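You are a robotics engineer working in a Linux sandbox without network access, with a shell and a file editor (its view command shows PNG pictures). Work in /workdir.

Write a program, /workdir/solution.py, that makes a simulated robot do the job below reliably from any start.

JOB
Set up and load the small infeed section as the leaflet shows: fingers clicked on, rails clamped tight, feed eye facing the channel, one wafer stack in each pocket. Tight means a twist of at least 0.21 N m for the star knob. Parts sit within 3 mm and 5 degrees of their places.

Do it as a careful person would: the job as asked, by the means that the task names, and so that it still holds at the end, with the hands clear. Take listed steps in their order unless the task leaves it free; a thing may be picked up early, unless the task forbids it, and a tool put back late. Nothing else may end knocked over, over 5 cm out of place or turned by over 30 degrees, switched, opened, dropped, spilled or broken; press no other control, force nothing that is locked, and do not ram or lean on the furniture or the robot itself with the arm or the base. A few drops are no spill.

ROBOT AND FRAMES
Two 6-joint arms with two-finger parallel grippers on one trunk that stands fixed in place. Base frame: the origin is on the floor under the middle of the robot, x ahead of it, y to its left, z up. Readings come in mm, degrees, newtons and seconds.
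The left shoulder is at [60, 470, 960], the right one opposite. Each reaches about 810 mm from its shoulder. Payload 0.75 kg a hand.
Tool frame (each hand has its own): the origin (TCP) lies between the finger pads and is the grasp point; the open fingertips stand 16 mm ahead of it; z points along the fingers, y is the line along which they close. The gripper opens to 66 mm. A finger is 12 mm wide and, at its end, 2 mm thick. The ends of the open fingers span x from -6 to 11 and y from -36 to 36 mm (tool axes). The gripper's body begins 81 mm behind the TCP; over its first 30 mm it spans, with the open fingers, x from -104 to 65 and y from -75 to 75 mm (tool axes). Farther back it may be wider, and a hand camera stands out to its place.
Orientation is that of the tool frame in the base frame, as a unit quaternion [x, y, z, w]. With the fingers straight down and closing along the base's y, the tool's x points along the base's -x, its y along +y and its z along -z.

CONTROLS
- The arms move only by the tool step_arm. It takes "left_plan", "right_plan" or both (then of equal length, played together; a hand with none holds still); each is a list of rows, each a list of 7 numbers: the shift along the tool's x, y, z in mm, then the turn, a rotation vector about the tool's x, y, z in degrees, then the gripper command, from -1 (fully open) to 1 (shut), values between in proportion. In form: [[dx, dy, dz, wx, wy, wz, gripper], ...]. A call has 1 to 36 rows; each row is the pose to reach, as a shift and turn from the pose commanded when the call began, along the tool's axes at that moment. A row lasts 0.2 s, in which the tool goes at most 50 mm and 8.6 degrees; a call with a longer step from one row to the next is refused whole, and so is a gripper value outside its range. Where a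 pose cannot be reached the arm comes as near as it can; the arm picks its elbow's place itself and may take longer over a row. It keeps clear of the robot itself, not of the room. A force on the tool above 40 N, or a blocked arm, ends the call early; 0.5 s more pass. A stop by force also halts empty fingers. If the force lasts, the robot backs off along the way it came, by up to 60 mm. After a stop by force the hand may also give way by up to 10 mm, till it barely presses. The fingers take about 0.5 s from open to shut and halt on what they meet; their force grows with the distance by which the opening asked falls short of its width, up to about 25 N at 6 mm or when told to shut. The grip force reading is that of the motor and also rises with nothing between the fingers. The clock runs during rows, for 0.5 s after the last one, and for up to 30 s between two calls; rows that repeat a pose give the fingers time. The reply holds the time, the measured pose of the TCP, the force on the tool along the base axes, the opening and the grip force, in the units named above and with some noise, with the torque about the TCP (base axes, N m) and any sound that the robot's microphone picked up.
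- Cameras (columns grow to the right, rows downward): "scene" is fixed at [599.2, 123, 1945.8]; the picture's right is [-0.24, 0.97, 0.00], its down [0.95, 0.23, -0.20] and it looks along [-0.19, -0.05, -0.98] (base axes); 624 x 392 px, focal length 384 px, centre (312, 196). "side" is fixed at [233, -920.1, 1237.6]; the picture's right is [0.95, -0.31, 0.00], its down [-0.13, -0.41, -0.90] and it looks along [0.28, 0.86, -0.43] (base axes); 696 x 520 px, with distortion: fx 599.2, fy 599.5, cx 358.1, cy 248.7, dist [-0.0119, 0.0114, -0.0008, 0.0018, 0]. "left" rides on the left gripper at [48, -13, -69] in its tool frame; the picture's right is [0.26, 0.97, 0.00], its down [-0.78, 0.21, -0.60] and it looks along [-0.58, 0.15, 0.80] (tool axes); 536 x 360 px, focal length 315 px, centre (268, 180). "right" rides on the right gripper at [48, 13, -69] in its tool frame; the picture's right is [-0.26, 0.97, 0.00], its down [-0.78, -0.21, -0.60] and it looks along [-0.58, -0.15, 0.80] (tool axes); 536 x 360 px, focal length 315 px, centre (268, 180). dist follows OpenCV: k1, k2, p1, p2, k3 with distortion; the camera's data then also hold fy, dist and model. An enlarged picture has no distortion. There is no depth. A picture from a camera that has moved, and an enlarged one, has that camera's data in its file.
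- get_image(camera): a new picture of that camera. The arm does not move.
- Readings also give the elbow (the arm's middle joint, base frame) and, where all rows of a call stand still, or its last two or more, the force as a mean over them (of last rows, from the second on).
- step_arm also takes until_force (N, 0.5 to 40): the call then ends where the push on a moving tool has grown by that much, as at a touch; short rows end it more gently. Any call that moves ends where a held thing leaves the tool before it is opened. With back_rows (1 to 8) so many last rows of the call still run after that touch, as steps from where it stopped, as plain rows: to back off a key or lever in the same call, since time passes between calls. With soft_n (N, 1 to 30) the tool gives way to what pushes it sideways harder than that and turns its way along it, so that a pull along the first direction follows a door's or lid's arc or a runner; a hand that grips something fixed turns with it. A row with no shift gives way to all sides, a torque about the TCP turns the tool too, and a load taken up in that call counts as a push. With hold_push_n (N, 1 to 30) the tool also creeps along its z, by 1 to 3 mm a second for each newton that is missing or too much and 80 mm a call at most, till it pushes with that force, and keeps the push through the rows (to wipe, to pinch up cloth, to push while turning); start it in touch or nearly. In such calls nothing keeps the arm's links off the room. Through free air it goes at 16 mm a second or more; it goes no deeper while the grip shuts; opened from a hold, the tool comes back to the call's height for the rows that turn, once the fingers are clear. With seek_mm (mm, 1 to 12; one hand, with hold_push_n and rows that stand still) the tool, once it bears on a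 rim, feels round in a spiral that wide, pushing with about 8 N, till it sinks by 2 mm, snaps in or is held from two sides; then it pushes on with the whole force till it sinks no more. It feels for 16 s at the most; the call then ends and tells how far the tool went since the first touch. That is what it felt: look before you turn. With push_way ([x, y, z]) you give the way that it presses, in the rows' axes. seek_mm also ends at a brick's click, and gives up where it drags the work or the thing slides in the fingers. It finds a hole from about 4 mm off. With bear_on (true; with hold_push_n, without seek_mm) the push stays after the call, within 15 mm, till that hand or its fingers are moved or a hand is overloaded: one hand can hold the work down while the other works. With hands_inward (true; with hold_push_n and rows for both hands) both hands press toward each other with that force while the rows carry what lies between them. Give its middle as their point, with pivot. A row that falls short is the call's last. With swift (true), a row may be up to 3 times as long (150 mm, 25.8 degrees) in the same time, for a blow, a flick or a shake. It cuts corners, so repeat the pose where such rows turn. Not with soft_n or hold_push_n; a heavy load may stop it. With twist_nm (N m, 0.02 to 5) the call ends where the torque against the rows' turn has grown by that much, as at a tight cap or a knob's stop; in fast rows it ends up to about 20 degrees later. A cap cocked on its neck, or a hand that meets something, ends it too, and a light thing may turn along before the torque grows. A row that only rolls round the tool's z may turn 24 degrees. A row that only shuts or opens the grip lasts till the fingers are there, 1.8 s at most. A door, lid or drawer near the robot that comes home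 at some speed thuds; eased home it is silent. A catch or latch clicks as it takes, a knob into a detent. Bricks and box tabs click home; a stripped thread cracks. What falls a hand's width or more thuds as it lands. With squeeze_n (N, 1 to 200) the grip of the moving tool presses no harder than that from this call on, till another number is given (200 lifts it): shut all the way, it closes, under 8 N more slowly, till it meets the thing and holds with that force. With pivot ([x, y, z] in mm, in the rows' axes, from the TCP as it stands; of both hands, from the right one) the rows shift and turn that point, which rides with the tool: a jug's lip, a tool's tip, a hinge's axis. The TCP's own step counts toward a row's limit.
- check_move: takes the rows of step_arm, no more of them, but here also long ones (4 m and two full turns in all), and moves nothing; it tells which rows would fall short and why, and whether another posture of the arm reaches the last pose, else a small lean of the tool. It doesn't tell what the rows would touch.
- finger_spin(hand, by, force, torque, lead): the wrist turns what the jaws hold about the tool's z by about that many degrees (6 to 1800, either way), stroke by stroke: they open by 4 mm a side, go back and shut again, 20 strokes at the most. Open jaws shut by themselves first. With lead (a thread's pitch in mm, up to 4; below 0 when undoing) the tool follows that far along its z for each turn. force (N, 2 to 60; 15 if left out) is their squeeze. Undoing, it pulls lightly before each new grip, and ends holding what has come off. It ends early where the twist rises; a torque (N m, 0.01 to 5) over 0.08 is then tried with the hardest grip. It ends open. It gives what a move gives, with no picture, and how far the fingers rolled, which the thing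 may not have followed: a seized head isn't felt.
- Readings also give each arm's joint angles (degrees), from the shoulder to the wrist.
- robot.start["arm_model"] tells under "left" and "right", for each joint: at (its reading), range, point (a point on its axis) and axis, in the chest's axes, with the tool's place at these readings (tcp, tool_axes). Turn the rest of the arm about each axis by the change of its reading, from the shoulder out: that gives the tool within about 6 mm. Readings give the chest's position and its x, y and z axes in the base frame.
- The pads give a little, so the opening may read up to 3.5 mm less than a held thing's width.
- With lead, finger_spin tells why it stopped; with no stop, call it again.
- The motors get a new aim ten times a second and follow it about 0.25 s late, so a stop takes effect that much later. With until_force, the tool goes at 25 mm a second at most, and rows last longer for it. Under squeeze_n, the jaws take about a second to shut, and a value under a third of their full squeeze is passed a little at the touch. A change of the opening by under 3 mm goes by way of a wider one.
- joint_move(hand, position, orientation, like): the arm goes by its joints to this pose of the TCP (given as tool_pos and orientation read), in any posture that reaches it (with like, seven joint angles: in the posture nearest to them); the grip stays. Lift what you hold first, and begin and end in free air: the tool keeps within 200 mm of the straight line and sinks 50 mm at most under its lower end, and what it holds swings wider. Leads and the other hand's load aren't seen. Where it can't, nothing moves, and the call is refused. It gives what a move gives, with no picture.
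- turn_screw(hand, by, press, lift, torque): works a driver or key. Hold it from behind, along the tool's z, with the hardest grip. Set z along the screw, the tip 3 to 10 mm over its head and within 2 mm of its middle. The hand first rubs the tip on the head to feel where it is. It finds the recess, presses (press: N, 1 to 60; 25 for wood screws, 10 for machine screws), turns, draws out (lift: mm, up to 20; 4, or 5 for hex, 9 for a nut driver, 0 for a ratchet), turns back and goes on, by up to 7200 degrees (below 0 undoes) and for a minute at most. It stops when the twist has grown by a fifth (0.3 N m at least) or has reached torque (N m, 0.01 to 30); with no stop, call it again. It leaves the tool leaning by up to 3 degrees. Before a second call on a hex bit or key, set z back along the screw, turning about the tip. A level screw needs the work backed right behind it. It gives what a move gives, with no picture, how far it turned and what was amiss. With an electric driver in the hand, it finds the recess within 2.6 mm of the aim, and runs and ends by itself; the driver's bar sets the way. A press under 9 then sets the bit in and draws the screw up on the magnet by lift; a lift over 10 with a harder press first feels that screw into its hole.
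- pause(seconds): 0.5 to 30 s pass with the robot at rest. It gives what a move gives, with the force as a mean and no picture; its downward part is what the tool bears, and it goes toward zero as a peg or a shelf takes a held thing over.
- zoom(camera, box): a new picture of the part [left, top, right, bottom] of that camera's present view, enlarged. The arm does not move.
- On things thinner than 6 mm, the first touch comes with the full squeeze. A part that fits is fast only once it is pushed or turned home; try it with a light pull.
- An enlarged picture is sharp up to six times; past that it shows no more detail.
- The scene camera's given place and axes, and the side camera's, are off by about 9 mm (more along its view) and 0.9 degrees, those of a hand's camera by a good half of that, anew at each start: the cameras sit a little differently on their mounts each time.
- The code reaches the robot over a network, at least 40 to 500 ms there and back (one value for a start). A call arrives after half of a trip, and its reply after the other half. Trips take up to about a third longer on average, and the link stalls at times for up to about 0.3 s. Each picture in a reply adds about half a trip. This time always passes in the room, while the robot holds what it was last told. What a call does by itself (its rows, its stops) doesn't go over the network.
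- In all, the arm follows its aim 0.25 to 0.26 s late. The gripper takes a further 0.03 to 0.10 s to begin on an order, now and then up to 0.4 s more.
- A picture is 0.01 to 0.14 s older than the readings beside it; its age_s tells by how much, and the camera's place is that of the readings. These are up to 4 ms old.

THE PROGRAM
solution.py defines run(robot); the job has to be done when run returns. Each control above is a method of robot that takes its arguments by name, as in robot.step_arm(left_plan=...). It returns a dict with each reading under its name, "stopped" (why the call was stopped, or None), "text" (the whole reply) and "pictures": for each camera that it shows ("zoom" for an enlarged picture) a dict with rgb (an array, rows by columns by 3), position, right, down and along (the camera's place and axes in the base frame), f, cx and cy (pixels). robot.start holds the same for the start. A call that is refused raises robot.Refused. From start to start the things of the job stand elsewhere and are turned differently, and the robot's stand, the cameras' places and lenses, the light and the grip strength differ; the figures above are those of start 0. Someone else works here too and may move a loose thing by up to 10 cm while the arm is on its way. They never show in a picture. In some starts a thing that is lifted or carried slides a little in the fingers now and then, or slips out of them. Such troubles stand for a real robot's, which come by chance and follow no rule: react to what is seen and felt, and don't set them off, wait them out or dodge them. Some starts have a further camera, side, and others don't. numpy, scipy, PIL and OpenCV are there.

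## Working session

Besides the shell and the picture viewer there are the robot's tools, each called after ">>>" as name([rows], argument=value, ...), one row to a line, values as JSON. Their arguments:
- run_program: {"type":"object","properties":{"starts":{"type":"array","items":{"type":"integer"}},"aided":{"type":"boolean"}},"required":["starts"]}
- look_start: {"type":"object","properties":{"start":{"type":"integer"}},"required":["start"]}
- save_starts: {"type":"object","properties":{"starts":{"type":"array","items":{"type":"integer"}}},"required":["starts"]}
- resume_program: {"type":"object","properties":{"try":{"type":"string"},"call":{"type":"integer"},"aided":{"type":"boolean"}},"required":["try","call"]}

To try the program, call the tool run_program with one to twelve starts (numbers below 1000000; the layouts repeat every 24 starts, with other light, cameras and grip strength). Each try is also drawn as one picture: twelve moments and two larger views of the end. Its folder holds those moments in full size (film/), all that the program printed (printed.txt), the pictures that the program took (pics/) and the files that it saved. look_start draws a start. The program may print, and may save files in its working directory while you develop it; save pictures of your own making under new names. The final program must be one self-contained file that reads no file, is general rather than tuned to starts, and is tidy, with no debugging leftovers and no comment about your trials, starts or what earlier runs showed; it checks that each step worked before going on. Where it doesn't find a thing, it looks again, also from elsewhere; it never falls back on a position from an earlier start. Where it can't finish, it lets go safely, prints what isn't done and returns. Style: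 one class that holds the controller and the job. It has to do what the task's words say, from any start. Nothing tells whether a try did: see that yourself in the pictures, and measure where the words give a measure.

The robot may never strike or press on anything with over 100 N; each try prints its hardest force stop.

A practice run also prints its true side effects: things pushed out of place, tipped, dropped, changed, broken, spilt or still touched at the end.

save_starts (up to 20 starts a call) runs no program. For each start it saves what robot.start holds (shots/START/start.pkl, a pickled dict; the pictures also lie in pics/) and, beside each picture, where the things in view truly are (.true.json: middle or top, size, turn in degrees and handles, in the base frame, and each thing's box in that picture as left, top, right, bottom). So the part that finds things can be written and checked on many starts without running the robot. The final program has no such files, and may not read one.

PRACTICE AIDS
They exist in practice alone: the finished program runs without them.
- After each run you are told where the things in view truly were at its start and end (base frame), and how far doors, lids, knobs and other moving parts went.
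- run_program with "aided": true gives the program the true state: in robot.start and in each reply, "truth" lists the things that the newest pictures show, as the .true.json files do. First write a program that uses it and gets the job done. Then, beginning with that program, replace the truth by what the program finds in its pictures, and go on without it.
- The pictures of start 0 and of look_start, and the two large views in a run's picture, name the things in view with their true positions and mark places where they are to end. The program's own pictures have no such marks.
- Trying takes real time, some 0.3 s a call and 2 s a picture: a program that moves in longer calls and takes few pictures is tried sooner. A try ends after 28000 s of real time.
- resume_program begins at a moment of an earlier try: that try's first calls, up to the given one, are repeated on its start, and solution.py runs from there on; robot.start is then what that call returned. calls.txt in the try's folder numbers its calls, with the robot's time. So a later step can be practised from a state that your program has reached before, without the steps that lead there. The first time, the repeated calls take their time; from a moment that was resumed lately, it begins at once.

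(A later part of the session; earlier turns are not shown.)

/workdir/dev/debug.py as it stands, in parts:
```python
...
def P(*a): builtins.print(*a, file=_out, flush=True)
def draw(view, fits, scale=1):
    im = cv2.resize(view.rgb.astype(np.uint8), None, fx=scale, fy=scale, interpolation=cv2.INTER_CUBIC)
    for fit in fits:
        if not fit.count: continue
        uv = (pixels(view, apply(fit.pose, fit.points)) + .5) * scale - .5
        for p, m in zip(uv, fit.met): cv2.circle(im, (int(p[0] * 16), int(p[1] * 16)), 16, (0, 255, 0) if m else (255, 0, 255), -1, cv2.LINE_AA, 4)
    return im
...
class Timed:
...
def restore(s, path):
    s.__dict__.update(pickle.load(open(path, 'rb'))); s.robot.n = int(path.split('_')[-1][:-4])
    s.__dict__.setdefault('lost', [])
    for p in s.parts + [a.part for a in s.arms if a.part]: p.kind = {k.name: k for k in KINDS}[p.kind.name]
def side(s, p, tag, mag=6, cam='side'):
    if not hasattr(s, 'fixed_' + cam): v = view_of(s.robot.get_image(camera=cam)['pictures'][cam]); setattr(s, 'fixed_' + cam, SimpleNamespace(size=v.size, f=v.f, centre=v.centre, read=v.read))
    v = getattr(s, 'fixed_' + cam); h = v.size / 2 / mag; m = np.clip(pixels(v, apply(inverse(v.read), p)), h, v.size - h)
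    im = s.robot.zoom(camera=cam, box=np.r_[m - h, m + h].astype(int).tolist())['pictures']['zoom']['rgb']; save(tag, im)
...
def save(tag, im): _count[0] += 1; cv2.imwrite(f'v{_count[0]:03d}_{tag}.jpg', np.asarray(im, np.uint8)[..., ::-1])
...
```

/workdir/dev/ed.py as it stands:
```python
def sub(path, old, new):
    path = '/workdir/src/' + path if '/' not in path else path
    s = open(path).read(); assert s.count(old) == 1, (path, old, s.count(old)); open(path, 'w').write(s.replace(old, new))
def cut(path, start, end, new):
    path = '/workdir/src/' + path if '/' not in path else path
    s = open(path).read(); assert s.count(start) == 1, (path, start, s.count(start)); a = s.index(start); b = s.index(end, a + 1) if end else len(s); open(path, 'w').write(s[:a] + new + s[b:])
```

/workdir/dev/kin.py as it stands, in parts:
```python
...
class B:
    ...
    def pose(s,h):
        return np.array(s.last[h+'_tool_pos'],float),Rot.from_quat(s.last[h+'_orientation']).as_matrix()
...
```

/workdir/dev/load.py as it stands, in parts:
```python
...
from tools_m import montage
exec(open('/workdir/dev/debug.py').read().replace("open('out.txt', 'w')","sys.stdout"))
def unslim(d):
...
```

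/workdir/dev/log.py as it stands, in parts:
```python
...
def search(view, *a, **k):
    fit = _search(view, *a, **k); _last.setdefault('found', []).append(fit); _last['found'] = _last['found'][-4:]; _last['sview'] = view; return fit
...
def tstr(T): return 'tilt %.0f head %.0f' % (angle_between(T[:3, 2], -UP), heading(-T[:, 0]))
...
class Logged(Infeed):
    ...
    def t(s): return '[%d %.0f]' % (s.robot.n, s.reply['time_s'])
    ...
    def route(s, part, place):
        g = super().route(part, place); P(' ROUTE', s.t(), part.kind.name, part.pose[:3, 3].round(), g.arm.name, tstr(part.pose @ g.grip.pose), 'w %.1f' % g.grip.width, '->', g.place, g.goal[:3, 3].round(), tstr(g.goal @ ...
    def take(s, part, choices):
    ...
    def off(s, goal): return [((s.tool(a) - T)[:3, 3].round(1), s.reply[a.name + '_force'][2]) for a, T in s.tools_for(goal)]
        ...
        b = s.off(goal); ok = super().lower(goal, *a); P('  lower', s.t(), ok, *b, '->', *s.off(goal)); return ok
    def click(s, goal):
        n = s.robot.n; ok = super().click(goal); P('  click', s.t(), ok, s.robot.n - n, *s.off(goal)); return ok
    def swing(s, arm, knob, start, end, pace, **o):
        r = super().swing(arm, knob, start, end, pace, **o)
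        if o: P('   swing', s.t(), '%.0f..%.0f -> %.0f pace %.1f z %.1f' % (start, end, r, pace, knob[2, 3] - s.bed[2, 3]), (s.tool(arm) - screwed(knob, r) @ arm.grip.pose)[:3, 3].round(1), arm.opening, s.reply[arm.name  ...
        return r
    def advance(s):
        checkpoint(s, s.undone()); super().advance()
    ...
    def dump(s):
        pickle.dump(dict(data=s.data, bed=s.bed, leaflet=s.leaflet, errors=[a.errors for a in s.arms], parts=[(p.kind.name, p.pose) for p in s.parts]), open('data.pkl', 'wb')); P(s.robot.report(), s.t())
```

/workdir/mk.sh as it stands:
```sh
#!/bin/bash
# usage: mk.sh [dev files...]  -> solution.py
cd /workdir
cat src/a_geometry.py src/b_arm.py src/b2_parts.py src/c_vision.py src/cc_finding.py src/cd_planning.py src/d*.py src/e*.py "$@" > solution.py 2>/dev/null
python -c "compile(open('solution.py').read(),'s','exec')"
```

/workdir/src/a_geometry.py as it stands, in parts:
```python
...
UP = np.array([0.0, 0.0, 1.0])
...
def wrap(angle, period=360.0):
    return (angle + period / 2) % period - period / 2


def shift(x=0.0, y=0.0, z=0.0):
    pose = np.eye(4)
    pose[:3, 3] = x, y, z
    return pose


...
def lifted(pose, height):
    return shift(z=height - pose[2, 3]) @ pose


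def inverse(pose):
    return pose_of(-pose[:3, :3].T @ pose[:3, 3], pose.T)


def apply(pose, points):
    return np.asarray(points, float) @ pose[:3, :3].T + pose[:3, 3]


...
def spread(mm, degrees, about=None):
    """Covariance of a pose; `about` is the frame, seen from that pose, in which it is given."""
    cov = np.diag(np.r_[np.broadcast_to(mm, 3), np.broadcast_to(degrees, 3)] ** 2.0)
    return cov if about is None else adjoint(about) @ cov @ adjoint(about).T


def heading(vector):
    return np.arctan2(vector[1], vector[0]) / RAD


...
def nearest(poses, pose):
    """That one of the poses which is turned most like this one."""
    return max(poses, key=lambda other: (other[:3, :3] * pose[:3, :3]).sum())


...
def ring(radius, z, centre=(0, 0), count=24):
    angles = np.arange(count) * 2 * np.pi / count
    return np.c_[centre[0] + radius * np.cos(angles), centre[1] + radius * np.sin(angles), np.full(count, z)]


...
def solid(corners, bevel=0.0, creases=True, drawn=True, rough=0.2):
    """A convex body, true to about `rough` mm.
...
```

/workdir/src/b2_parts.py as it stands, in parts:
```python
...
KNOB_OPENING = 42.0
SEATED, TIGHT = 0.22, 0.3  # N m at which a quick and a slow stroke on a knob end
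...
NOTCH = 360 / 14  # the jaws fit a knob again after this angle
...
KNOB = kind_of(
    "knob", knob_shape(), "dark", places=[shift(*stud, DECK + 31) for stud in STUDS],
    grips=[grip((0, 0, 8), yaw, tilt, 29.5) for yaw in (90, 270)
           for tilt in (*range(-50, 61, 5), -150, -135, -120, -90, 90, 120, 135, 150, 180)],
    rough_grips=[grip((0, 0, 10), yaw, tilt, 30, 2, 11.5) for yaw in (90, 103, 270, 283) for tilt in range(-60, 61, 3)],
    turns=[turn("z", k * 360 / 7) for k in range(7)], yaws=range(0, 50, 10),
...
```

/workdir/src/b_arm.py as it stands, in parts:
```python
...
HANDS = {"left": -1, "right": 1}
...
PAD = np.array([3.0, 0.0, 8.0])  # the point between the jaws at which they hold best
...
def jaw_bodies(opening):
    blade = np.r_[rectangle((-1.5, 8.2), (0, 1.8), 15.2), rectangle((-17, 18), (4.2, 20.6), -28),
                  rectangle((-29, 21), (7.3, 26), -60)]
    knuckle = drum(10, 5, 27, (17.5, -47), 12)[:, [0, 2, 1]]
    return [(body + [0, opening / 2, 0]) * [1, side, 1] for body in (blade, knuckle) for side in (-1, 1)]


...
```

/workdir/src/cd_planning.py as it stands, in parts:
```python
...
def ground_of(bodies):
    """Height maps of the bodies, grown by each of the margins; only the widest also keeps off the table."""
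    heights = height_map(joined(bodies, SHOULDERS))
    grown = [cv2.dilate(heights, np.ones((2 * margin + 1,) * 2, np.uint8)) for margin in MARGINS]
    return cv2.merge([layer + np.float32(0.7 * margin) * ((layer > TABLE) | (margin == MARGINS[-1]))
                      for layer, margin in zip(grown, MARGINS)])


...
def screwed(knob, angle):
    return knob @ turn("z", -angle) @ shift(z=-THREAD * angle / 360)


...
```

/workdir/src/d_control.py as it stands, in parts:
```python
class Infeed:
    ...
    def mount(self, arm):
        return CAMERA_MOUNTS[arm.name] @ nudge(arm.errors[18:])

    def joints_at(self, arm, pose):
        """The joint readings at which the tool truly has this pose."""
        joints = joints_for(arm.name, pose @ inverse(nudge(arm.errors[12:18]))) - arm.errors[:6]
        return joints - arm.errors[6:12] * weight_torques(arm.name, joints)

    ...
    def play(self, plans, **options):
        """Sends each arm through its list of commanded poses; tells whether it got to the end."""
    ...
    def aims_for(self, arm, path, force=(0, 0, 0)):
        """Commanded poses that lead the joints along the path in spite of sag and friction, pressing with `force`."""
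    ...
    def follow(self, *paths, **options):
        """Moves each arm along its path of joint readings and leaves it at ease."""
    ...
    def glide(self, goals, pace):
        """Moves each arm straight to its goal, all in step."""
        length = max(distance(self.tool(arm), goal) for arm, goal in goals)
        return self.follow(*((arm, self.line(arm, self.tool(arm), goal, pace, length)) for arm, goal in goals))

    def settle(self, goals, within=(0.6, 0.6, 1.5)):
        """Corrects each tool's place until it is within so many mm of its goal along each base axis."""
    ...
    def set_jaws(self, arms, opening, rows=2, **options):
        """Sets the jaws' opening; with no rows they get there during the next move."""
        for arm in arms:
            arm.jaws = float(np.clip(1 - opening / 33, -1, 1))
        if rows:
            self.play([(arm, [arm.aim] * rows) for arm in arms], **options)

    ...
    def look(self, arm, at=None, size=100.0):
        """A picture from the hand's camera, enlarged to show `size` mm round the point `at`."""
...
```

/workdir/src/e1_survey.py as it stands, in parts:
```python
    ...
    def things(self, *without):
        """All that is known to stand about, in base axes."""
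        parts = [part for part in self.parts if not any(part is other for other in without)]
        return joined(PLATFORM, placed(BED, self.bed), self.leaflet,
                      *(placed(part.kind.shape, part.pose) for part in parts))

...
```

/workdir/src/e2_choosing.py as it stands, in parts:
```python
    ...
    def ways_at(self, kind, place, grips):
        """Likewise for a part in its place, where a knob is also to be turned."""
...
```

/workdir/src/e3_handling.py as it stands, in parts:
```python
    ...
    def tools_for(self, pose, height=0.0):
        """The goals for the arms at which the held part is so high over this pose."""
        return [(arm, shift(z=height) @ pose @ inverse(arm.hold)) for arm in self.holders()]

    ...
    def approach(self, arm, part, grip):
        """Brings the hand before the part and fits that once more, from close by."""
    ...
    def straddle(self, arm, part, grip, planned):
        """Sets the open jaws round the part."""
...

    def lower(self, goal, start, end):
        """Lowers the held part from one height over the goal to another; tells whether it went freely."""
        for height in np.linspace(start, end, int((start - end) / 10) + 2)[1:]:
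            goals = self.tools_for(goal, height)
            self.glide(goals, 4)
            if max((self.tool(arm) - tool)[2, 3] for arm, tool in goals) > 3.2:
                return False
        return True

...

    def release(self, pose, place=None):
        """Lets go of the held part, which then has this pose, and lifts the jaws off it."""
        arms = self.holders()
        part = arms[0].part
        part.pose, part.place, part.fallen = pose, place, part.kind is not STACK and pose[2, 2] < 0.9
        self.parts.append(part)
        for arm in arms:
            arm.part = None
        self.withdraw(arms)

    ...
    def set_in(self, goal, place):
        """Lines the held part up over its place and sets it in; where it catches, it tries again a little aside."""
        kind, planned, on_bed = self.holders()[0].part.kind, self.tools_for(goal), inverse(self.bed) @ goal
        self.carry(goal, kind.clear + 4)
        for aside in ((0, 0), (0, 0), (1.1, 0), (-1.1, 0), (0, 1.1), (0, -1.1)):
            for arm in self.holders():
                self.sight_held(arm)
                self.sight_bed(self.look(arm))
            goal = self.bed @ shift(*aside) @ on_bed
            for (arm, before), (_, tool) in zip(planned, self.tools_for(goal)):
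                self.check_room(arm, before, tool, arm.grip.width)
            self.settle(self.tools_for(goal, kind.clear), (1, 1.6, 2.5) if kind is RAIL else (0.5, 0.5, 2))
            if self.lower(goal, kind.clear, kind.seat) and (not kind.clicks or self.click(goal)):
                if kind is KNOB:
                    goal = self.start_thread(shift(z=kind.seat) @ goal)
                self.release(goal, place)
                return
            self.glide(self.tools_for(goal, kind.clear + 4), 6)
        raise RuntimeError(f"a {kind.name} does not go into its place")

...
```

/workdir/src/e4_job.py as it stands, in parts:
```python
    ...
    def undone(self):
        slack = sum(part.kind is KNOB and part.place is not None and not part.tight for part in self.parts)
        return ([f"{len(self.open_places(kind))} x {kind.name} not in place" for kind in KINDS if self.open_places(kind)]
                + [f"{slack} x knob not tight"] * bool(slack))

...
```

```bash
cd /workdir
python - <<'E'
exec(open('dev/ed.py').read())
cut('e3_handling.py', '    def lower(self', '    def release(self', '''    def height_over(self, goal):
        return max((self.tool(arm) - tool)[2, 3] for arm, tool in self.tools_for(goal))

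    def rub(self, goal, radius):
        """Moves the held part round in a small circle under a light push."""
        offsets = np.r_[ring(radius, 0, count=10), [[0, 0, 0]]] + max(self.height_over(goal) - 5, -1) * UP
        self.follow(*((arm, [self.joints_at(arm, shift(*offset) @ tool) for offset in offsets])
                      for arm, tool in self.tools_for(goal)))

    def lower(self, goal, start, end):
        """Lowers the held part from one height over the goal to another; tells whether it got there."""
        for height in np.linspace(start, end, int((start - end) / 10) + 2)[1:]:
            self.glide(self.tools_for(goal, height), 4)
            for radius in (0.7, 1.6):
                if self.height_over(goal) > height + 2.5:
                    self.rub(goal, radius)
            if self.height_over(goal) > height + 3:
                return False
        return True

    def click(self, goal):
        """Presses the held part, harder by steps, until it is heard to snap home. The press stays on."""
        arm, tool = self.tools_for(goal)[0]
        for force in (0, 2.5, 5, 8, 12):
            self.play([(arm, self.aims_for(arm, [self.joints_at(arm, tool)] * 3, -force * UP))])
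            if self.heard[-1:] in (["snap"], ["click"]):
                return True
        return False

''')
sub('e3_handling.py', '''(0.5, 0.5, 2))
            if self.lower''', '''(0.5, 0.5, 2))
            self.heard = []
            if self.lower''')
sub('dev/log.py', "    def click(s, goal):", '''    def rub(s, goal, r):
        b = s.off(goal); super().rub(goal, r); P('   rub', r, *b, '->', *s.off(goal))
    def withdraw(s, arms):
        b = [a.opening for a in arms]; super().withdraw(arms); P('   withdraw', s.t(), b, [(round(33 * (1 - a.jaws), 1), a.opening) for a in arms])
    def click(s, goal):''')
sub('dev/log.py', "'w %.1f' % g.grip.width,", "'w %.1f' % g.grip.width, apply(g.grip.pose, PAD).round(),")
sub('dev/debug.py', "def side(s,", '''def resume(s):
    import glob
    for f in sorted(glob.glob('/workdir/runs/*/out.txt'))[::-1]:
        for l in open(f):
            if l.startswith('CHECKPOINT') and abs(float(l.split()[-1]) - s.robot.start['time_s']) < 0.25:
                p = f.replace('out.txt', 'cp_%s.pkl' % l.split()[-2]); r = pickle.load(open(p, 'rb'))['reply']
                if all(np.abs(np.subtract(r[h + '_tool_pos'], s.robot.start[h + '_tool_pos'])).max() < 3 for h in HANDS): restore(s, p); P('RESUMED', p); return p
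    raise Exception('no checkpoint at %s' % s.robot.start['time_s'])
def side(s,''')
E
cat > dev/x1.py <<'E'
class Short(Logged):
    def open_places(s, kind): return [p for p in super().open_places(kind) if p < dict(finger=2, rail=2, knob=1, eye=1, stack=2)[kind.name]]
    def tighten(s, part):
        self = s
        self.ground = ground_of(self.things(part))
        ways = self.ways_at(KNOB, part.place, KNOB.grips)
        hand, k = np.unravel_index((ways.costs + ways.tools[..., 2, 2]).argmin(), ways.costs.shape)
        arm, grip, span = self.arms[hand], KNOB.grips[k], ways.angles[hand, k]
        knob = ways.tools[hand, k] @ inverse(grip.pose)
        part.pose = nearest(part.pose @ np.array(KNOB.turns), screwed(knob, NOTCH))
        self.approach(arm, part, grip)
        start = -heading((inverse(knob) @ part.pose)[:, 0]) % NOTCH
        lowest, knob = knob[2, 3], lifted(knob, part.pose[2, 3])
        part.pose = screwed(knob, start)
        self.straddle(arm, part, grip, part.pose)
        P('tilt', tstr(knob @ grip.pose), span, [s.joints_at(arm, screwed(knob, a) @ grip.pose).round() for a in (0, span / 2, span)])
        quick, turned = 5.2 / max(abs(grip.pose[2, 0]), 0.26), 103
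        def e(a): return (s.tool(arm) - screwed(knob, a) @ grip.pose)[:3, 3].round(1)
        for n in range(30):
            pace = quick * (1, 0.65)[n // 4 % 2]
            e0 = e(start)
            if n >= 8 or n % 2: s.settle([(arm, screwed(knob, start) @ grip.pose)], (1, 1, 2))
            e1 = e(start)
            self.set_jaws([arm], 25.5, 1, squeeze_n=KNOB.squeeze); P('  back', e0, 'settled', e1, 'shut', e(start), s.reply[arm.name + '_force'])
            end = self.swing(arm, knob, start, min(span, start + 2130 - turned), pace, twist_nm=SEATED); turned += end - start
            self.set_jaws([arm], KNOB_OPENING, 1)
            start = end % NOTCH if end < span else 0
            knob = lifted(knob, max(screwed(knob, end - start)[2, 3], lowest))
            self.swing(arm, knob, end, start, pace)
            if turned > 2129: break
        for rep in range(2):
            s.settle([(arm, screwed(knob, start) @ grip.pose)], (.7, .7, 1.5))
            self.set_jaws([arm], 0, 2); a = start; t0 = None; lagging = 0
            while a < span + 20 and lagging < 2:
                self.swing(arm, knob, a, a + 0, 2.5) if t0 is None else s.play([(arm, s.aims_for(arm, [s.joints_at(arm, screwed(knob, x) @ grip.pose) for x in (a - 2, a, a, a)]))])
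                r = s.reply; now = inverse(knob) @ s.tool(arm) @ inverse(grip.pose); tq = np.array(r[arm.name + '_torque']); t0 = tq if t0 is None else t0
                view = s.look(arm, knob[:3, 3], 60); view.covered[:] = 0; m = s.mount(arm); scr = [solid(b, drawn=False).planes[0] @ m for b in jaw_bodies(arm.opening)]
                fit = search(view, KNOB.shape, inverse(view.pose) @ screwed(knob, a - 3 * lagging), spread((0.6, 0.6, 1), (0.5, 0.5, 8)), scr); ka = -heading((inverse(knob) @ view.pose @ fit.pose)[:, 0])
                ta = -heading(now[:, 0]); P('  total %.0f cmd %.1f tool %.1f knob %.1f (%.2f)' % (turned + a - start, a, wrap(ta - a), wrap(ka - a, 360 / 7 / 2), fit.support), e(a), 'T', tq, 'Ttool %.2f' % (tq @ s.tool(arm)[:3, 2]), 'F', r[arm.name + '_force'], r[arm.name + '_opening'], r['stopped'] or '')
                lagging += wrap(ka - a, 360 / 14) < -7; a += 4
                if r['stopped']: break
            save('knob', draw(view, [fit]))
            self.set_jaws([arm], KNOB_OPENING, 1); end = a - 4; turned += end + wrap(ka - end, NOTCH) - start; start = (end + wrap(ka - end, NOTCH)) % NOTCH + NOTCH
            self.swing(arm, knob, end, start, 6)
        self.withdraw([arm]); part.tight = True
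def run(robot):
    s = Short(Timed(robot)); P(time.strftime('%X'))
    try:
        resume(s)
        for _ in range(2):
            if s.undone(): s.advance()
    except Exception: P(traceback.format_exc())
    s.dump(); P(time.strftime('%X'), s.undone())
E
./mk.sh dev/debug.py dev/log.py dev/x1.py
```

```text
(no output)
```

>>> resume_program(try="021_start7", call=297, aided=true)

```text
start 7: the program ran to its end; ended at 738 s after 0 calls; force stops 0; side effects: none; picture: runs/022_start7/film.png
truly, at the start (base frame, mm): short guide rail middle [353.0, -16.0, 749.0], turned -90.0 degrees; short guide rail middle [409.0, 26.0, 749.0], turned -90.0 degrees; small wafer stack middle [543.0, -322.0, 764.0], turned -49.0 degrees; small wafer stack middle [636.0, -399.0, 764.0], turned 65.0 degrees; small wafer stack middle [407.0, -483.0, 764.0], turned -117.0 degrees; small wafer stack middle [447.0, -401.0, 764.0], turned -162.0 degrees; small wafer stack middle [685.0, -63.0, 764.0], turned -72.0 degrees; small wafer stack middle [318.0, -405.0, 764.0], turned 74.0 degrees; pusher finger middle [534.0, 343.0, 764.0], turned -146.0 degrees; pusher finger middle [628.0, 336.0, 764.0], turned -93.0 degrees; pusher finger middle [368.0, 479.0, 764.0], turned -166.0 degrees; pusher finger middle [331.0, 364.0, 764.0], turned -19.0 degrees; pusher finger middle [395.0, 373.0, 764.0], turned 60.0 degrees; pusher finger middle [418.0, 553.0, 764.0], turned -40.0 degrees; pusher finger middle [484.0, 392.0, 764.0], turned -117.0 degrees; star knob middle [728.0, 316.0, 753.0], turned -53.0 degrees
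truly, at the end (base frame, mm): short guide rail middle [601.0, 30.0, 795.0], turned -90.0 degrees; short guide rail middle [509.0, 30.0, 795.0], turned -90.0 degrees; small wafer stack middle [543.0, -322.0, 764.0], turned -49.0 degrees; small wafer stack middle [636.0, -399.0, 764.0], turned 65.0 degrees; small wafer stack middle [407.0, -483.0, 764.0], turned -117.0 degrees; small wafer stack middle [447.0, -401.0, 764.0], turned -162.0 degrees; small wafer stack middle [524.0, -440.0, 764.0], turned -106.0 degrees; small wafer stack middle [318.0, -405.0, 764.0], turned 74.0 degrees; pusher finger middle [534.0, 343.0, 764.0], turned -146.0 degrees; pusher finger middle [628.0, 336.0, 764.0], turned -93.0 degrees; pusher finger middle [368.0, 479.0, 764.0], turned -166.0 degrees; pusher finger middle [555.0, -48.0, 795.0], turned 91.0 degrees; pusher finger middle [395.0, 373.0, 764.0], turned 60.0 degrees; pusher finger middle [555.0, 30.0, 795.0], turned 90.0 degrees; pusher finger middle [484.0, 392.0, 764.0], turned -117.0 degrees; star knob middle [728.0, 316.0, 753.0], turned -53.0 degrees
```

```bash
cd /workdir; cat $(ls -d runs/* | tail -1)/out.txt | cut -c1-200
```

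```text
17:11:55
Traceback (most recent call last):
  File "solution.py", line 1968, in run
    resume(s)
    ~~~~~~^^^
  File "solution.py", line 1842, in resume
    raise Exception('no checkpoint at %s' % s.robot.start['time_s'])
Exception: no checkpoint at 737.8

({}, 0, 1) [0 738]
17:11:55 ['2 x finger not in place', '2 x rail not in place', '1 x knob not in place', '1 x eye not in place', '2 x stack not in place']
```

```bash
cd /workdir && sed -i "s/s.robot.start\['time_s'\]) < 0.25/s.robot.start['time_s']) < 4/" dev/debug.py && ./mk.sh dev/debug.py dev/log.py dev/x1.py
```

```text
(no output)
```

>>> resume_program(try="021_start7", call=297, aided=true)

```text
start 7: the program ran to its end; ended at 1136 s after 190 calls; force stops 0; side effects: none; picture: runs/023_start7/film.png
truly, at the start (base frame, mm): short guide rail middle [353.0, -16.0, 749.0], turned -90.0 degrees; short guide rail middle [409.0, 26.0, 749.0], turned -90.0 degrees; small wafer stack middle [543.0, -322.0, 764.0], turned -49.0 degrees; small wafer stack middle [636.0, -399.0, 764.0], turned 65.0 degrees; small wafer stack middle [407.0, -483.0, 764.0], turned -117.0 degrees; small wafer stack middle [447.0, -401.0, 764.0], turned -162.0 degrees; small wafer stack middle [685.0, -63.0, 764.0], turned -72.0 degrees; small wafer stack middle [318.0, -405.0, 764.0], turned 74.0 degrees; pusher finger middle [534.0, 343.0, 764.0], turned -146.0 degrees; pusher finger middle [628.0, 336.0, 764.0], turned -93.0 degrees; pusher finger middle [368.0, 479.0, 764.0], turned -166.0 degrees; pusher finger middle [331.0, 364.0, 764.0], turned -19.0 degrees; pusher finger middle [395.0, 373.0, 764.0], turned 60.0 degrees; pusher finger middle [418.0, 553.0, 764.0], turned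 -40.0 degrees; pusher finger middle [484.0, 392.0, 764.0], turned -117.0 degrees; star knob middle [728.0, 316.0, 753.0], turned -53.0 degrees
truly, at the end (base frame, mm): short guide rail middle [601.0, 30.0, 795.0], turned -90.0 degrees; short guide rail middle [509.0, 30.0, 795.0], turned -90.0 degrees; small wafer stack middle [543.0, -322.0, 764.0], turned -49.0 degrees; small wafer stack middle [636.0, -399.0, 764.0], turned 65.0 degrees; small wafer stack middle [407.0, -483.0, 764.0], turned -117.0 degrees; small wafer stack middle [447.0, -401.0, 764.0], turned -162.0 degrees; small wafer stack middle [524.0, -440.0, 764.0], turned -106.0 degrees; small wafer stack middle [318.0, -405.0, 764.0], turned 74.0 degrees; pusher finger middle [534.0, 343.0, 764.0], turned -146.0 degrees; pusher finger middle [628.0, 336.0, 764.0], turned -93.0 degrees; pusher finger middle [368.0, 479.0, 764.0], turned -166.0 degrees; pusher finger middle [555.0, -48.0, 795.0], turned 91.0 degrees; pusher finger middle [395.0, 373.0, 764.0], turned 60.0 degrees; pusher finger middle [555.0, 30.0, 795.0], turned 90.0 degrees; pusher finger middle [484.0, 392.0, 764.0], turned -117.0 degrees; star knob middle [728.0, 316.0, 753.0], turned -53.0 degrees
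```

```bash
cd /workdir; cat $(ls -d runs/* | tail -1)/out.txt | cut -c1-200
```

```text
17:13:54
RESUMED /workdir/runs/021_start7/cp_297.pkl
CHECKPOINT ['1 x eye not in place', '2 x stack not in place', '1 x knob not tight'] 297 737.4
   locate v001 l knob True merit 0.84 sup 0.84 n 257 [601.6 190.3 823.2] yaw -51.0 tilt 0.2 moved [ 0.2 -0.1  0.1]   OFF [ 0.6 -0.1  6.7] yaw -51.5 tilt 0.2
tilt tilt 25 head 52 154.28571428571428 [array([ 37.,  66.,  25., -28.,  87.,  89.]), array([29., 43., 70., -5., 41.,  4.]), array([ 21.,  63.,  31.,  22.,  83., -85.])]
  back [-0.5 -0.1 -3.5] settled [-0.5 -0.1 -3.5] shut [ 0.1 -1.7 -1.6] [13.9, -11.3, 1.6]
   swing [307 761] 13..154 -> 154 pace 12.3 z 83.2 [ 0.6  1.  -1.5] 29.1 17.2 0.02
  back [-0.5  1.1 -0.5] settled [0.3 0.3 4.5] shut [ 1.2 -0.7  4.6] [-18.6, 15.3, -0.1]
   swing [315 779] 0..154 -> 154 pace 12.3 z 82.7 [ 0.4 -0.   4.3] 29.1 17.3 -0.15
  back [0.9 0.  4.1] settled [0.9 0.  4.1] shut [ 1.2 -1.   2.6] [-11.5, 10.8, -0.1]
   swing [319 791] 0..154 -> 154 pace 12.3 z 82.1 [ 0.4 -0.1  2.2] 29.1 16.9 -0.11
  back [0.5 1.  3.8] settled [ 1.1 -0.2  4.6] shut [ 0.8 -1.3  1. ] [24.1, -18.1, 0.8]
   swing [327 809] 0..154 -> 154 pace 12.3 z 81.6 [ 0.8 -0.   1.1] 29.1 18.1 -0.22
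  back [0.4 0.7 2.4] settled [0.4 0.7 2.4] shut [ 1.3 -0.6  2.8] [12.1, -10.2, 0.1]
   swing [331 821] 0..154 -> 154 pace 8.0 z 81.1 [ 0.5 -0.2  2.5] 29.4 17.1 -0.16
  back [ 2.6 -0.8  9.5] settled [ 1.3 -0.6  3.6] shut [ 0.9 -1.  -0.3] [-23.0, 19.1, -3.4]
   swing [339 842] 0..154 -> 154 pace 8.0 z 80.5 [ 0.6  0.1 -0.1] 29.4 18.2 0.2
  back [-0.6 -0.1 -1. ] settled [-0.6 -0.1 -1. ] shut [ 0.4 -1.6  0.6] [26.0, -20.5, 1.7]
   swing [343 856] 0..154 -> 154 pace 8.0 z 80.0 [0.6 0.5 0.5] 29.1 17.3 -0.14
  back [ 0.2 -0.4  1.9] settled [-0.6  0.3  0.2] shut [ 0.3 -1.2  0.5] [-10.3, 8.7, 0.3]
   swing [350 876] 0..154 -> 154 pace 8.0 z 79.4 [0.7 0.5 0.2] 29.1 17.1 0.18
  back [ 0.2 -0.7  0.6] settled [ 0.2 -0.7  0.6] shut [ 0.5 -1.1  1. ] [-20.5, 18.6, -0.2]
   swing [354 889] 0..154 -> 154 pace 12.3 z 78.9 [0.8 0.1 0.6] 29.1 17.1 -0.2
  back [-0.1  0.   2.7] settled [-0.1  0.8  0.8] shut [ 0.6 -0.6  0.9] [-23.5, 19.5, -2.4]
   swing [361 906] 0..154 -> 154 pace 12.3 z 78.4 [ 0.6 -0.3  0.5] 29.4 17.4 0.08
  back [-1.1  0.3 -4. ] settled [-1.5  0.9  1.7] shut [-0.8 -1.9  4.5] [24.7, -19.2, 3.4]
   swing [369 924] 0..154 -> 154 pace 12.3 z 77.8 [1.8 1.3 4. ] 29.1 16.9 0.15
  back [ 0.6 -1.   0.9] settled [ 0.7  0.3 -0.4] shut [ 0.5 -0.6 -1.6] [21.5, -17.2, 0.5]
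   swing [375 938] 0..154 -> 154 pace 12.3 z 77.3 [ 1.1 -0.4 -1.4] 29.1 17.8 0.16
  back [1.9 0.4 4.4] settled [ 2.6 -1.8  5.8] shut [ 0.8 -0.2  5.2] [-24.5, 19.6, -0.2]
   swing [383 958] 0..154 -> 154 pace 8.0 z 76.8 [ 1.2 -1.1  5. ] 29.1 17.5 0.2
  back [ 1.2 -1.2  3.4] settled [-0.2 -0.  -0. ] shut [ 0.2 -0.5 -0.1] [-12.8, 10.5, -1.1]
   swing [389 974] 0..34 -> 34 pace 8.0 z 76.5 [ 0. -0.  0.] 29.1 17.6 -0.21
  total 2130 cmd 8.5 tool 0.0 knob -1.1 (0.83) [ 0.5 -1.1 -0.1] T [-0.18 -0.68 -0.28] Ttool 0.00 F [-23.4, 20.1, -2.1] 28.6 
  total 2134 cmd 12.5 tool -0.3 knob -1.5 (0.82) [ 0.8 -0.8 -0.4] T [0.23 0.18 0.25] Ttool -0.10 F [27.6, -22.5, 0.3] 28.6 
  total 2138 cmd 16.5 tool -0.5 knob -1.7 (0.82) [ 0.8 -1.  -0.4] T [0.26 0.21 0.28] Ttool -0.11 F [26.1, -19.8, -0.4] 28.6 
  total 2142 cmd 20.5 tool -0.7 knob -1.8 (0.81) [ 0.5 -1.2 -0.3] T [0.31 0.19 0.32] Ttool -0.14 F [25.6, -20.1, 0.5] 28.6 
  total 2146 cmd 24.5 tool -0.5 knob -1.7 (0.81) [ 0.4 -1.1 -0.2] T [0.33 0.2  0.35] Ttool -0.15 F [24.3, -18.2, 0.5] 28.6 
  total 2150 cmd 28.5 tool -0.3 knob -1.6 (0.80) [ 0.3 -1.  -0.4] T [0.48 0.23 0.39] Ttool -0.13 F [23.9, -18.2, 0.1] 28.6 
  total 2154 cmd 32.5 tool -1.0 knob -2.3 (0.81) [ 0.3 -1.  -0.2] T [0.4  0.1  0.54] Ttool -0.32 F [15.9, -14.2, -0.4] 28.6 
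  total 2158 cmd 36.5 tool -1.4 knob -2.4 (0.77) [ 0.3 -1.  -0.3] T [0.11 0.11 0.5 ] Ttool -0.40 F [21.7, -16.3, 0.7] 28.6 
  total 2162 cmd 40.5 tool -1.7 knob -3.2 (0.83) [ 0.5 -1.1 -0.1] T [0.13 0.17 0.57] Ttool -0.45 F [19.6, -14.7, 0.1] 28.8 
  total 2166 cmd 44.5 tool -1.6 knob -3.2 (0.79) [-0.  -0.7 -0.1] T [0.27 0.2  0.63] Ttool -0.45 F [17.3, -13.1, 0.0] 28.8 
  total 2170 cmd 48.5 tool -2.1 knob -6.5 (0.77) [ 0.2 -0.7 -0.2] T [0.05 0.39 0.53] Ttool -0.45 F [18.4, -13.7, 1.1] 29.1 
  total 2174 cmd 52.5 tool -1.2 knob -9.6 (0.80) [ 0.1 -0.2 -0.1] T [0.47 0.34 0.57] Ttool -0.32 F [17.7, -15.2, 0.0] 29.1 
  total 2178 cmd 56.5 tool -1.3 knob 12.2 (0.82) [ 0.8 -0.  -0.2] T [0.05 0.51 0.46] Ttool -0.41 F [19.8, -13.1, -0.7] 29.1 
  total 2182 cmd 60.5 tool -1.3 knob 8.2 (0.82) [ 1.3 -0.1 -0.1] T [0.33 0.32 0.43] Ttool -0.27 F [18.9, -13.3, 0.4] 29.1 
  total 2186 cmd 64.5 tool -1.1 knob 4.9 (0.85) [ 0.6  0.1 -0.3] T [0.36 0.31 0.39] Ttool -0.23 F [17.2, -12.5, -0.2] 29.1 
  total 2190 cmd 68.5 tool -1.2 knob 1.2 (0.82) [ 1.4  0.2 -0.1] T [0.4  0.33 0.4 ] Ttool -0.24 F [18.8, -11.5, 0.2] 28.6 
  total 2194 cmd 72.5 tool -1.7 knob -6.5 (0.79) [ 1.4  0.4 -0.1] T [ 0.01 -0.35  0.47] Ttool -0.37 F [11.3, -6.0, -0.6] 28.8 
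  total 2198 cmd 76.5 tool -2.0 knob -10.0 (0.77) [1.5 0.  0. ] T [0.22 0.22 0.59] Ttool -0.49 F [13.6, -7.7, -0.8] 29.1 
  total 2188 cmd 40.8 tool 0.2 knob 2.8 (0.82) [-0.8 -1.2 -0.8] T [0.25 0.52 0.13] Ttool 0.03 F [10.0, -7.4, -0.1] 28.8 
  total 2192 cmd 44.8 tool -1.5 knob -1.1 (0.78) [-1.3 -1.  -0.8] T [0.17 0.22 0.46] Ttool -0.34 F [20.0, -15.3, -3.0] 28.6 
  total 2196 cmd 48.8 tool -1.8 knob -4.4 (0.82) [-1.9 -1.  -0.7] T [0.32 0.31 0.73] Ttool -0.52 F [18.2, -14.2, -1.8] 28.8 
  total 2200 cmd 52.8 tool -1.7 knob -5.7 (0.82) [-2.6 -0.7 -0.8] T [0.36 0.31 0.64] Ttool -0.43 F [16.7, -13.4, -1.8] 29.1 
  total 2204 cmd 56.8 tool -1.3 knob -9.7 (0.82) [-3.1 -0.4 -0.8] T [0.54 0.43 0.62] Ttool -0.36 F [13.0, -10.7, -0.4] 29.1 
  total 2208 cmd 60.8 tool -1.2 knob 12.0 (0.82) [-3.5  0.3 -1.2] T [0.63 0.41 0.59] Ttool -0.30 F [12.1, -11.3, -0.1] 29.1 
  total 2212 cmd 64.8 tool -0.7 knob 8.2 (0.84) [-2.7  0.8 -0.8] T [0.54 0.39 0.38] Ttool -0.17 F [13.1, -9.3, -1.2] 28.8 
  total 2216 cmd 68.8 tool -1.2 knob 4.5 (0.85) [-1.9  0.7 -0.8] T [0.13 0.35 0.3 ] Ttool -0.26 F [13.5, -8.5, -3.0] 28.8 
  total 2220 cmd 72.8 tool -1.1 knob 0.7 (0.80) [-1.   1.  -0.7] T [0.44 0.35 0.44] Ttool -0.28 F [15.1, -9.7, -4.7] 28.6 
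  total 2224 cmd 76.8 tool -1.9 knob -6.8 (0.78) [-0.4  0.8 -1. ] T [0.22 0.3  0.6 ] Ttool -0.51 F [20.8, -11.6, -5.0] 28.8 
  total 2228 cmd 80.8 tool -1.8 knob -10.4 (0.79) [-0.5  0.7 -0.7] T [-0.31 -0.36  0.44] Ttool -0.44 F [-17.6, 10.1, 1.2] 29.1 
   withdraw [464 1075] [42.0] [(43.5, 43.1)]
CHECKPOINT ['1 x eye not in place', '2 x stack not in place'] 464 1075.3
 ROUTE [464 1075] eye [592. 386. 756.] left tilt 55 head -97 w 32.8 [ 1. -1. 11.] -> 0 [643.  -4. 820.] tilt 55 head -24 [7.22 8.55]
   locate v004 l eye True merit 0.83 sup 0.91 n 337 [594.9 388.7 756.1] yaw 106.6 tilt 0.2 moved [ 2.6  2.9 -0.1]  [ 2.41 -0.02  0.    0.  ] 
  take [470 1099] [(32.2, 30.4, array([-0.5,  0.4, -0.4, -0.1,  0.1,  0.2]))]
   held v005 32.2 0.86 [ 0.1  0.1  0.8  0.4  0.8 -0.4] 0.87 [-0.4  0.5  1.8  0.5  0.9 -0.8] 
   bed v006 False 0.67 54 local [-0.1  -0.03  0.73] learnt [0. 0. 0.]
   rub 0.7 (array([-0.1, -0.1,  8.9]), 0.6) -> (array([ 0.4, -0.3,  5.5]), -4.6)
  lower [480 1123] True (array([ 0.5,  0.4, 13.5]), -2.5) -> (array([ 0.4, -0.3,  5.5]), -4.6)
   ! [483 1127] ['heard: snap']
  click [483 1127] True 3 (array([-0.1,  0.5, -0.6]), 7.9)
   withdraw [485 1131] [31.9] [(46.8, 47.0)]
   locate v007 l eye True merit 0.58 sup 0.83 n 332 [642.4  -3.1 819.6] yaw -179.6 tilt 0.1 moved [-0.5  1.2  0. ]  [3.81 0.38 0.   0.  ] OFF [ 0.5 -1.2  0. ] yaw -0.2 tilt 0.1
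({'step_arm': (156, 231), 'zoom': (33, 21), 'get_image': (1, 1)}, 272, 19) [487 1135]
17:18:26 ['2 x stack not in place']
```

```bash
cd /workdir
cat src/cc_finding.py; sed -n '/^def search/,/^def /p' src/c_vision.py
```

```text
# ---------------------------------------------------------------------------- finding things in pictures

def ramp(value, low, high):
    return np.clip((value - low) / (high - low), 0, 1)


def silhouette(view, bodies, pose, margin):
    """What these convex bodies, given by their corners, cover in the picture, with `margin` mm round them."""
    mask = np.zeros(view.size[::-1], np.uint8)
    for corners in bodies:
        seen = apply(pose, corners)
        ahead, behind = seen[seen[:, 2] > 8][:, None], seen[seen[:, 2] <= 8]
        if len(ahead):
            cuts = ahead + (behind - ahead) * (ahead[..., 2:] - 8) / (ahead - behind)[..., 2:]
            hull = cv2.convexHull(pixels(view, np.r_[ahead[:, 0], cuts.reshape(-1, 3)]).astype(np.int32))
            cv2.fillConvexPoly(mask, hull, 1)
            cv2.polylines(mask, [hull], True, 1, int(2 * margin * view.f / np.linalg.norm(seen.mean(0))) + 1)
    return mask


def shown(view, points, bodies=()):
    """Which points, given in base axes, the picture shows."""
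    seen = apply(inverse(view.pose), points)
    return ((seen[:, 2] > 20) & (lookup(view.covered, pixels(view, seen), 1) == 0)
            & ~hidden(points, view.pose[:3, 3], bodies))


def tints(view):
    """How pale, dark, blue, red or like the table each pixel is, judged by the table's hue in that camera."""
    if "table" not in view.maps:
        r, g, b = np.moveaxis(np.log(cv2.GaussianBlur(view.rgb, (0, 0), 0.8) + 12) - view.hue, -1, 0)
        table = (abs(r - b) < 0.1) & (abs(b - g) < 0.07) & (g > np.log(75)) & (view.covered == 0)
        light = g - (np.median(g[table]) if table.mean() > 0.02 else np.log(125))
        grey, red, blue = ramp(r - b, 0.13, 0.28), ramp(r - g, 0.55, 0.8), ramp(b - g, 0.14, 0.26)
        other = 1 - np.maximum(red, blue)
        dark = ramp(-light, 0.3, 0.55) * np.maximum(grey, ramp(-light, 0.6, 0.8)) * other
        pale = np.maximum(grey, ramp(light, 0.4, 0.6)) * (1 - ramp(-light, 0.45, 0.7)) * other
        view.maps.update(pale=pale, dark=dark, blue=1 - other, red=red, table=other * (1 - np.maximum(pale, dark)))
    return view.maps


def fresh_colour(view, kind, things):
    """For each pixel: 1 for the part's colour where no known thing accounts for it, -1 for the bare table."""
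    if things is not view.maps.get("things"):
        view.maps.update(things=things, known=silhouette(view, things.corners, inverse(view.pose), 2.0))
    own, table = tints(view)[kind.tint], tints(view)["table"]
    return (own * (1 - view.maps["known"]) - table - 0.4 * (1 - own - table)) * (1 - view.covered)


def rough_bed(view):
    """The bed's middle to a few centimetres, by its yellow carriers and red post."""
    x, y = np.meshgrid(np.arange(200, 900, 2.0), np.arange(-700, 700, 2.0), indexing="ij")

    def colours(height):
        uv = pixels(view, apply(inverse(view.pose), np.dstack([x, y, np.full_like(x, TABLE + height)])))
        return np.moveaxis(cv2.remap(view.rgb, uv.astype(np.float32), None, cv2.INTER_LINEAR) + 12, -1, 0)

    def patch(image, size, at=(0, 0)):
        return np.roll(cv2.blur(image, (size[1] // 2 | 1, size[0] // 2 | 1)), [-int(a) // 2 for a in at], (0, 1))

    r, g, b = colours(40)
    yellow, blue = np.clip((np.minimum(r, 1.15 * g) - b) / r - 0.2, 0, 0.3), np.clip((b - r) / b - 0.08, 0, 0.15)
    r, g, b = colours(60)
    red = np.clip((r - np.maximum(g, b)) / r - 0.15, 0, 0.3)
    score = (sum(patch(yellow, (16, 26), (0, 78 * k)) for k in range(-3, 4)) + 3 * patch(red, (22, 28), (88, -40))
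             - 30 * patch(blue, (150, 520)))
    best = np.argmax(score)
    return shift(x.flat[best], y.flat[best], TABLE)


def grid(middle, half, step):
    """Points that cover a level rectangle."""
    x, y = np.meshgrid(*(np.arange(-(h // step), h // step + 1) * step for h in np.broadcast_to(half, 2)),
                       indexing="ij")
    return np.dstack([x, y, 0 * x]) + middle


def patches(view, kind, fresh, area):
    """Groups of spots, out of a 2 mm grid, over which the picture shows a lump of the part's colour."""
    uv = pixels(view, apply(inverse(view.pose), area + 0.6 * kind.rests[0][:3, 3]))
    own, width = lookup(fresh, uv).astype(np.float32), int(0.4 * np.ptp(kind.points, axis=0).min()) - 2
    core = cv2.blur(own, (width | 1,) * 2) > 0.55
    core &= cv2.blur(np.maximum(own, 0), (int(1.6 * kind.radius) | 1,) * 2) < 0.5
    count, labels = cv2.connectedComponents(cv2.dilate(core.astype(np.uint8), np.ones((9, 9))))
    groups = []
    for label in range(1, count):
        spots = area[labels == label]
        pieces = np.ceil((np.ptp(spots, axis=0) + 1) / 70)
        cells = ((spots - spots.min(0)) * pieces // (np.ptp(spots, axis=0) + 1)) @ [100, 1, 0]
        groups += [spots[cells == cell] for cell in np.unique(cells)]
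    return groups


def outline_scores(view, kind, fresh, spots, stance, slack, screens=()):
    """For a part in this stance at each spot, how well its edges and colour suit the picture, from -1 to 1."""
    middle = spots.mean(0)
    pose = inverse(view.pose) @ shift(*middle) @ stance
    points, way, outward = edge_points(view, kind.face, pose, screens, 70, whole=True)
    if len(points) < 10:
        return np.zeros(len(spots))
    offsets = ((spots - middle) @ view.pose[:3, :3])[:, None].astype(np.float32)
    inner, outer = flanks(kind, pose, points, outward, 0.8 * slack + 0.5)
    uv, inner, outer = (pixels(view, apply(pose, p).astype(np.float32) + offsets) for p in (points, inner, outer))
    normal = edge_lines(view, pose, points, way)[1]
    facing = np.rint(np.arctan2(normal[:, 1], normal[:, 0]) / RAD / 22.5).astype(int) % 8
    u, v = (np.clip(np.rint(uv[..., k]), 0, view.size[k] - 1).astype(int) for k in (0, 1))
    reach = 1.5 + 1.3 * slack * view.f / np.linalg.norm(pose[:3, 3])
    edges = (np.maximum(0, 1 - edge_distances(view)[facing, v, u] / reach) - 0.3) * (lookup(view.covered, uv, 1) == 0)
    colour = (lookup(fresh, inner).sum(1) - lookup(fresh, outer).sum(1)) / max(2 * inner.shape[1], 50)
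    return 0.7 * edges.sum(1) / max(len(points), 45) + 0.5 * colour


def flanks(kind, pose, points, outward, depth):
    """Points just inside and just outside the part's outline."""
    eye = inverse(pose)[:3, 3]
    outer = points + depth * outward
    free = outward.any(1) & ~hidden(2 * outer - eye, eye, kind.face.planes)
    return (points - depth * outward)[free], outer[free]


def likely_poses(sights, kind, spots, fallen=False, slack=2.0):
    """The best place for each stance of a part, best first. A sight is a view, its fresh colour and its screens."""
    found = []
    for number, rest in enumerate(kind.rests if fallen else kind.rests[:1]):
        for yaw in range(0, 180, 15) if number else kind.yaws:
            stance = turn("z", yaw) @ rest
            scores = sum(outline_scores(view, kind, fresh, spots, stance, slack, screens)
                         for view, fresh, screens in sights)
            found.append((scores.max(), shift(*spots[scores.argmax()]) @ stance))
    return sorted(found, key=lambda find: -find[0])


def judge(view, kind, fresh, fit, screens):
    """Gives a fit its merit: the edges that it meets, less the wrong colours inside and outside its outline."""
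    fit.merit = 0.0
    if fit.count:
        points, _, outward = edge_points(view, kind.face, fit.pose, screens)
        inner, outer = (pixels(view, apply(fit.pose, flank)) for flank in flanks(kind, fit.pose, points, outward, 2.5))
        own, hollow, crowded = (marks.sum() / max(len(marks), 1) for marks in (
            lookup(tints(view)[kind.tint], inner), lookup(fresh, inner) < -0.6, lookup(fresh, outer) > 0.5))
        fit.merit = (fit.support - hollow - 0.5 * crowded - max(0, 0.5 - own)) * min(1.0, fit.count / 70)
    return fit


def clashes(part, things):
    """Whether the part would stand inside one of the things."""
    points = apply(part.pose, 0.7 * part.kind.points)
    return any((points @ planes[:, :3].T + planes[:, 3] < 0).all(1).mean() > 0.1 for planes in things.planes)


def turn_eye(view, part, things):
    """The eye's box looks alike in four ways; this takes the one that best suits where red was seen and not seen."""
    poses = [part.pose @ flip for flip in FLIPS]
    for k, pose in enumerate(poses):
        points = apply(pose, LENS)
        plain = shown(view, points, things.planes) * ramp(unit(view.pose[:3, 3] - points) @ pose[:3, 0], 0.15, 0.35)
        red = lookup(tints(view)["red"], pixels(view, apply(inverse(view.pose), points)))
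        part.votes[k] += (plain * (2 * red - 0.6)).mean()
    best = np.argmax(part.votes + [(0.05 if part.fallen else 9) * pose[2, 2] for pose in poses])
    part.pose, part.votes = poses[best], part.votes[np.arange(4) ^ best]


def search(view, shape, guess, cov, screens=(), tries=4, most=400):
    """Looks for the shape anywhere within the spread `cov` round the guess, and refines the best finds."""
    points, way, _ = edge_points(view, shape, guess, screens, 220)
    if len(points) < 8:
        return refine(view, shape, guess, cov, screens=screens)
    _, normal, rates = edge_lines(view, guess, points, way)
    blur = float(np.median(np.sqrt(((rates @ cov) * rates).sum(1))))
    if blur < 2.5:
        return refine(view, shape, guess, cov, screens=screens, most=most)
    facing = np.rint(np.arctan2(normal[:, 1], normal[:, 0]) / RAD / 22.5).astype(int) % 8
    distances, root = edge_distances(view), np.linalg.cholesky(cov)
    dice = np.random.default_rng(0)

    def spots(draws):
        changes = draws @ root.T
        axes = guess[:3, :3] @ Rotation.from_rotvec(changes[:, 3:] * RAD).as_matrix()
        seen = points.astype(np.float32) @ axes.transpose(0, 2, 1).astype(np.float32)
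        return pixels(view, seen + apply(guess, changes[:, :3])[:, None].astype(np.float32))

    draws = 1.15 * dice.standard_normal((2500, 6))
    finest = max(2.5, 0.6 * view.f / float(np.median(apply(guess, points)[:, 2])))
    for width in np.geomspace(max(0.6 * blur, finest), finest, 5):
        uv = spots(draws)
        u, v = (np.clip(np.rint(uv[..., k]), 0, view.size[k] - 1).astype(int) for k in (0, 1))
        lost = (abs(uv[..., 0] - u) > 1) | (abs(uv[..., 1] - v) > 1) | (view.covered[v, u] > 0)
        score = np.where(lost, 0.3, np.maximum(0, 1 - distances[facing, v, u] / width)).mean(1)
        order = np.argsort(0.002 * (draws ** 2).sum(1) - score)[:300]
        leaders, free = [], np.ones(len(order), bool)
        while free.any() and len(leaders) < 30:
            leaders.append(order[np.argmax(free)])
            free &= abs(uv[order] - uv[leaders[-1]]).mean((1, 2)) > 0.4 * width
        best = draws[leaders]
        steps = dice.standard_normal((1200, 6)) * dice.uniform(0.1, 0.7, (1200, 1)) * width / blur
        draws = np.r_[best, best[(len(best) * dice.random(1200) ** 2).astype(int)] + steps]
    fits = [refine(view, shape, guess, cov, guess @ nudge(root @ draw), screens, 2.4 * finest, most)
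            for draw in best[:tries]]
    return max(fits, key=lambda fit: fit.support - 0.003 * fit.strain ** 2)
```

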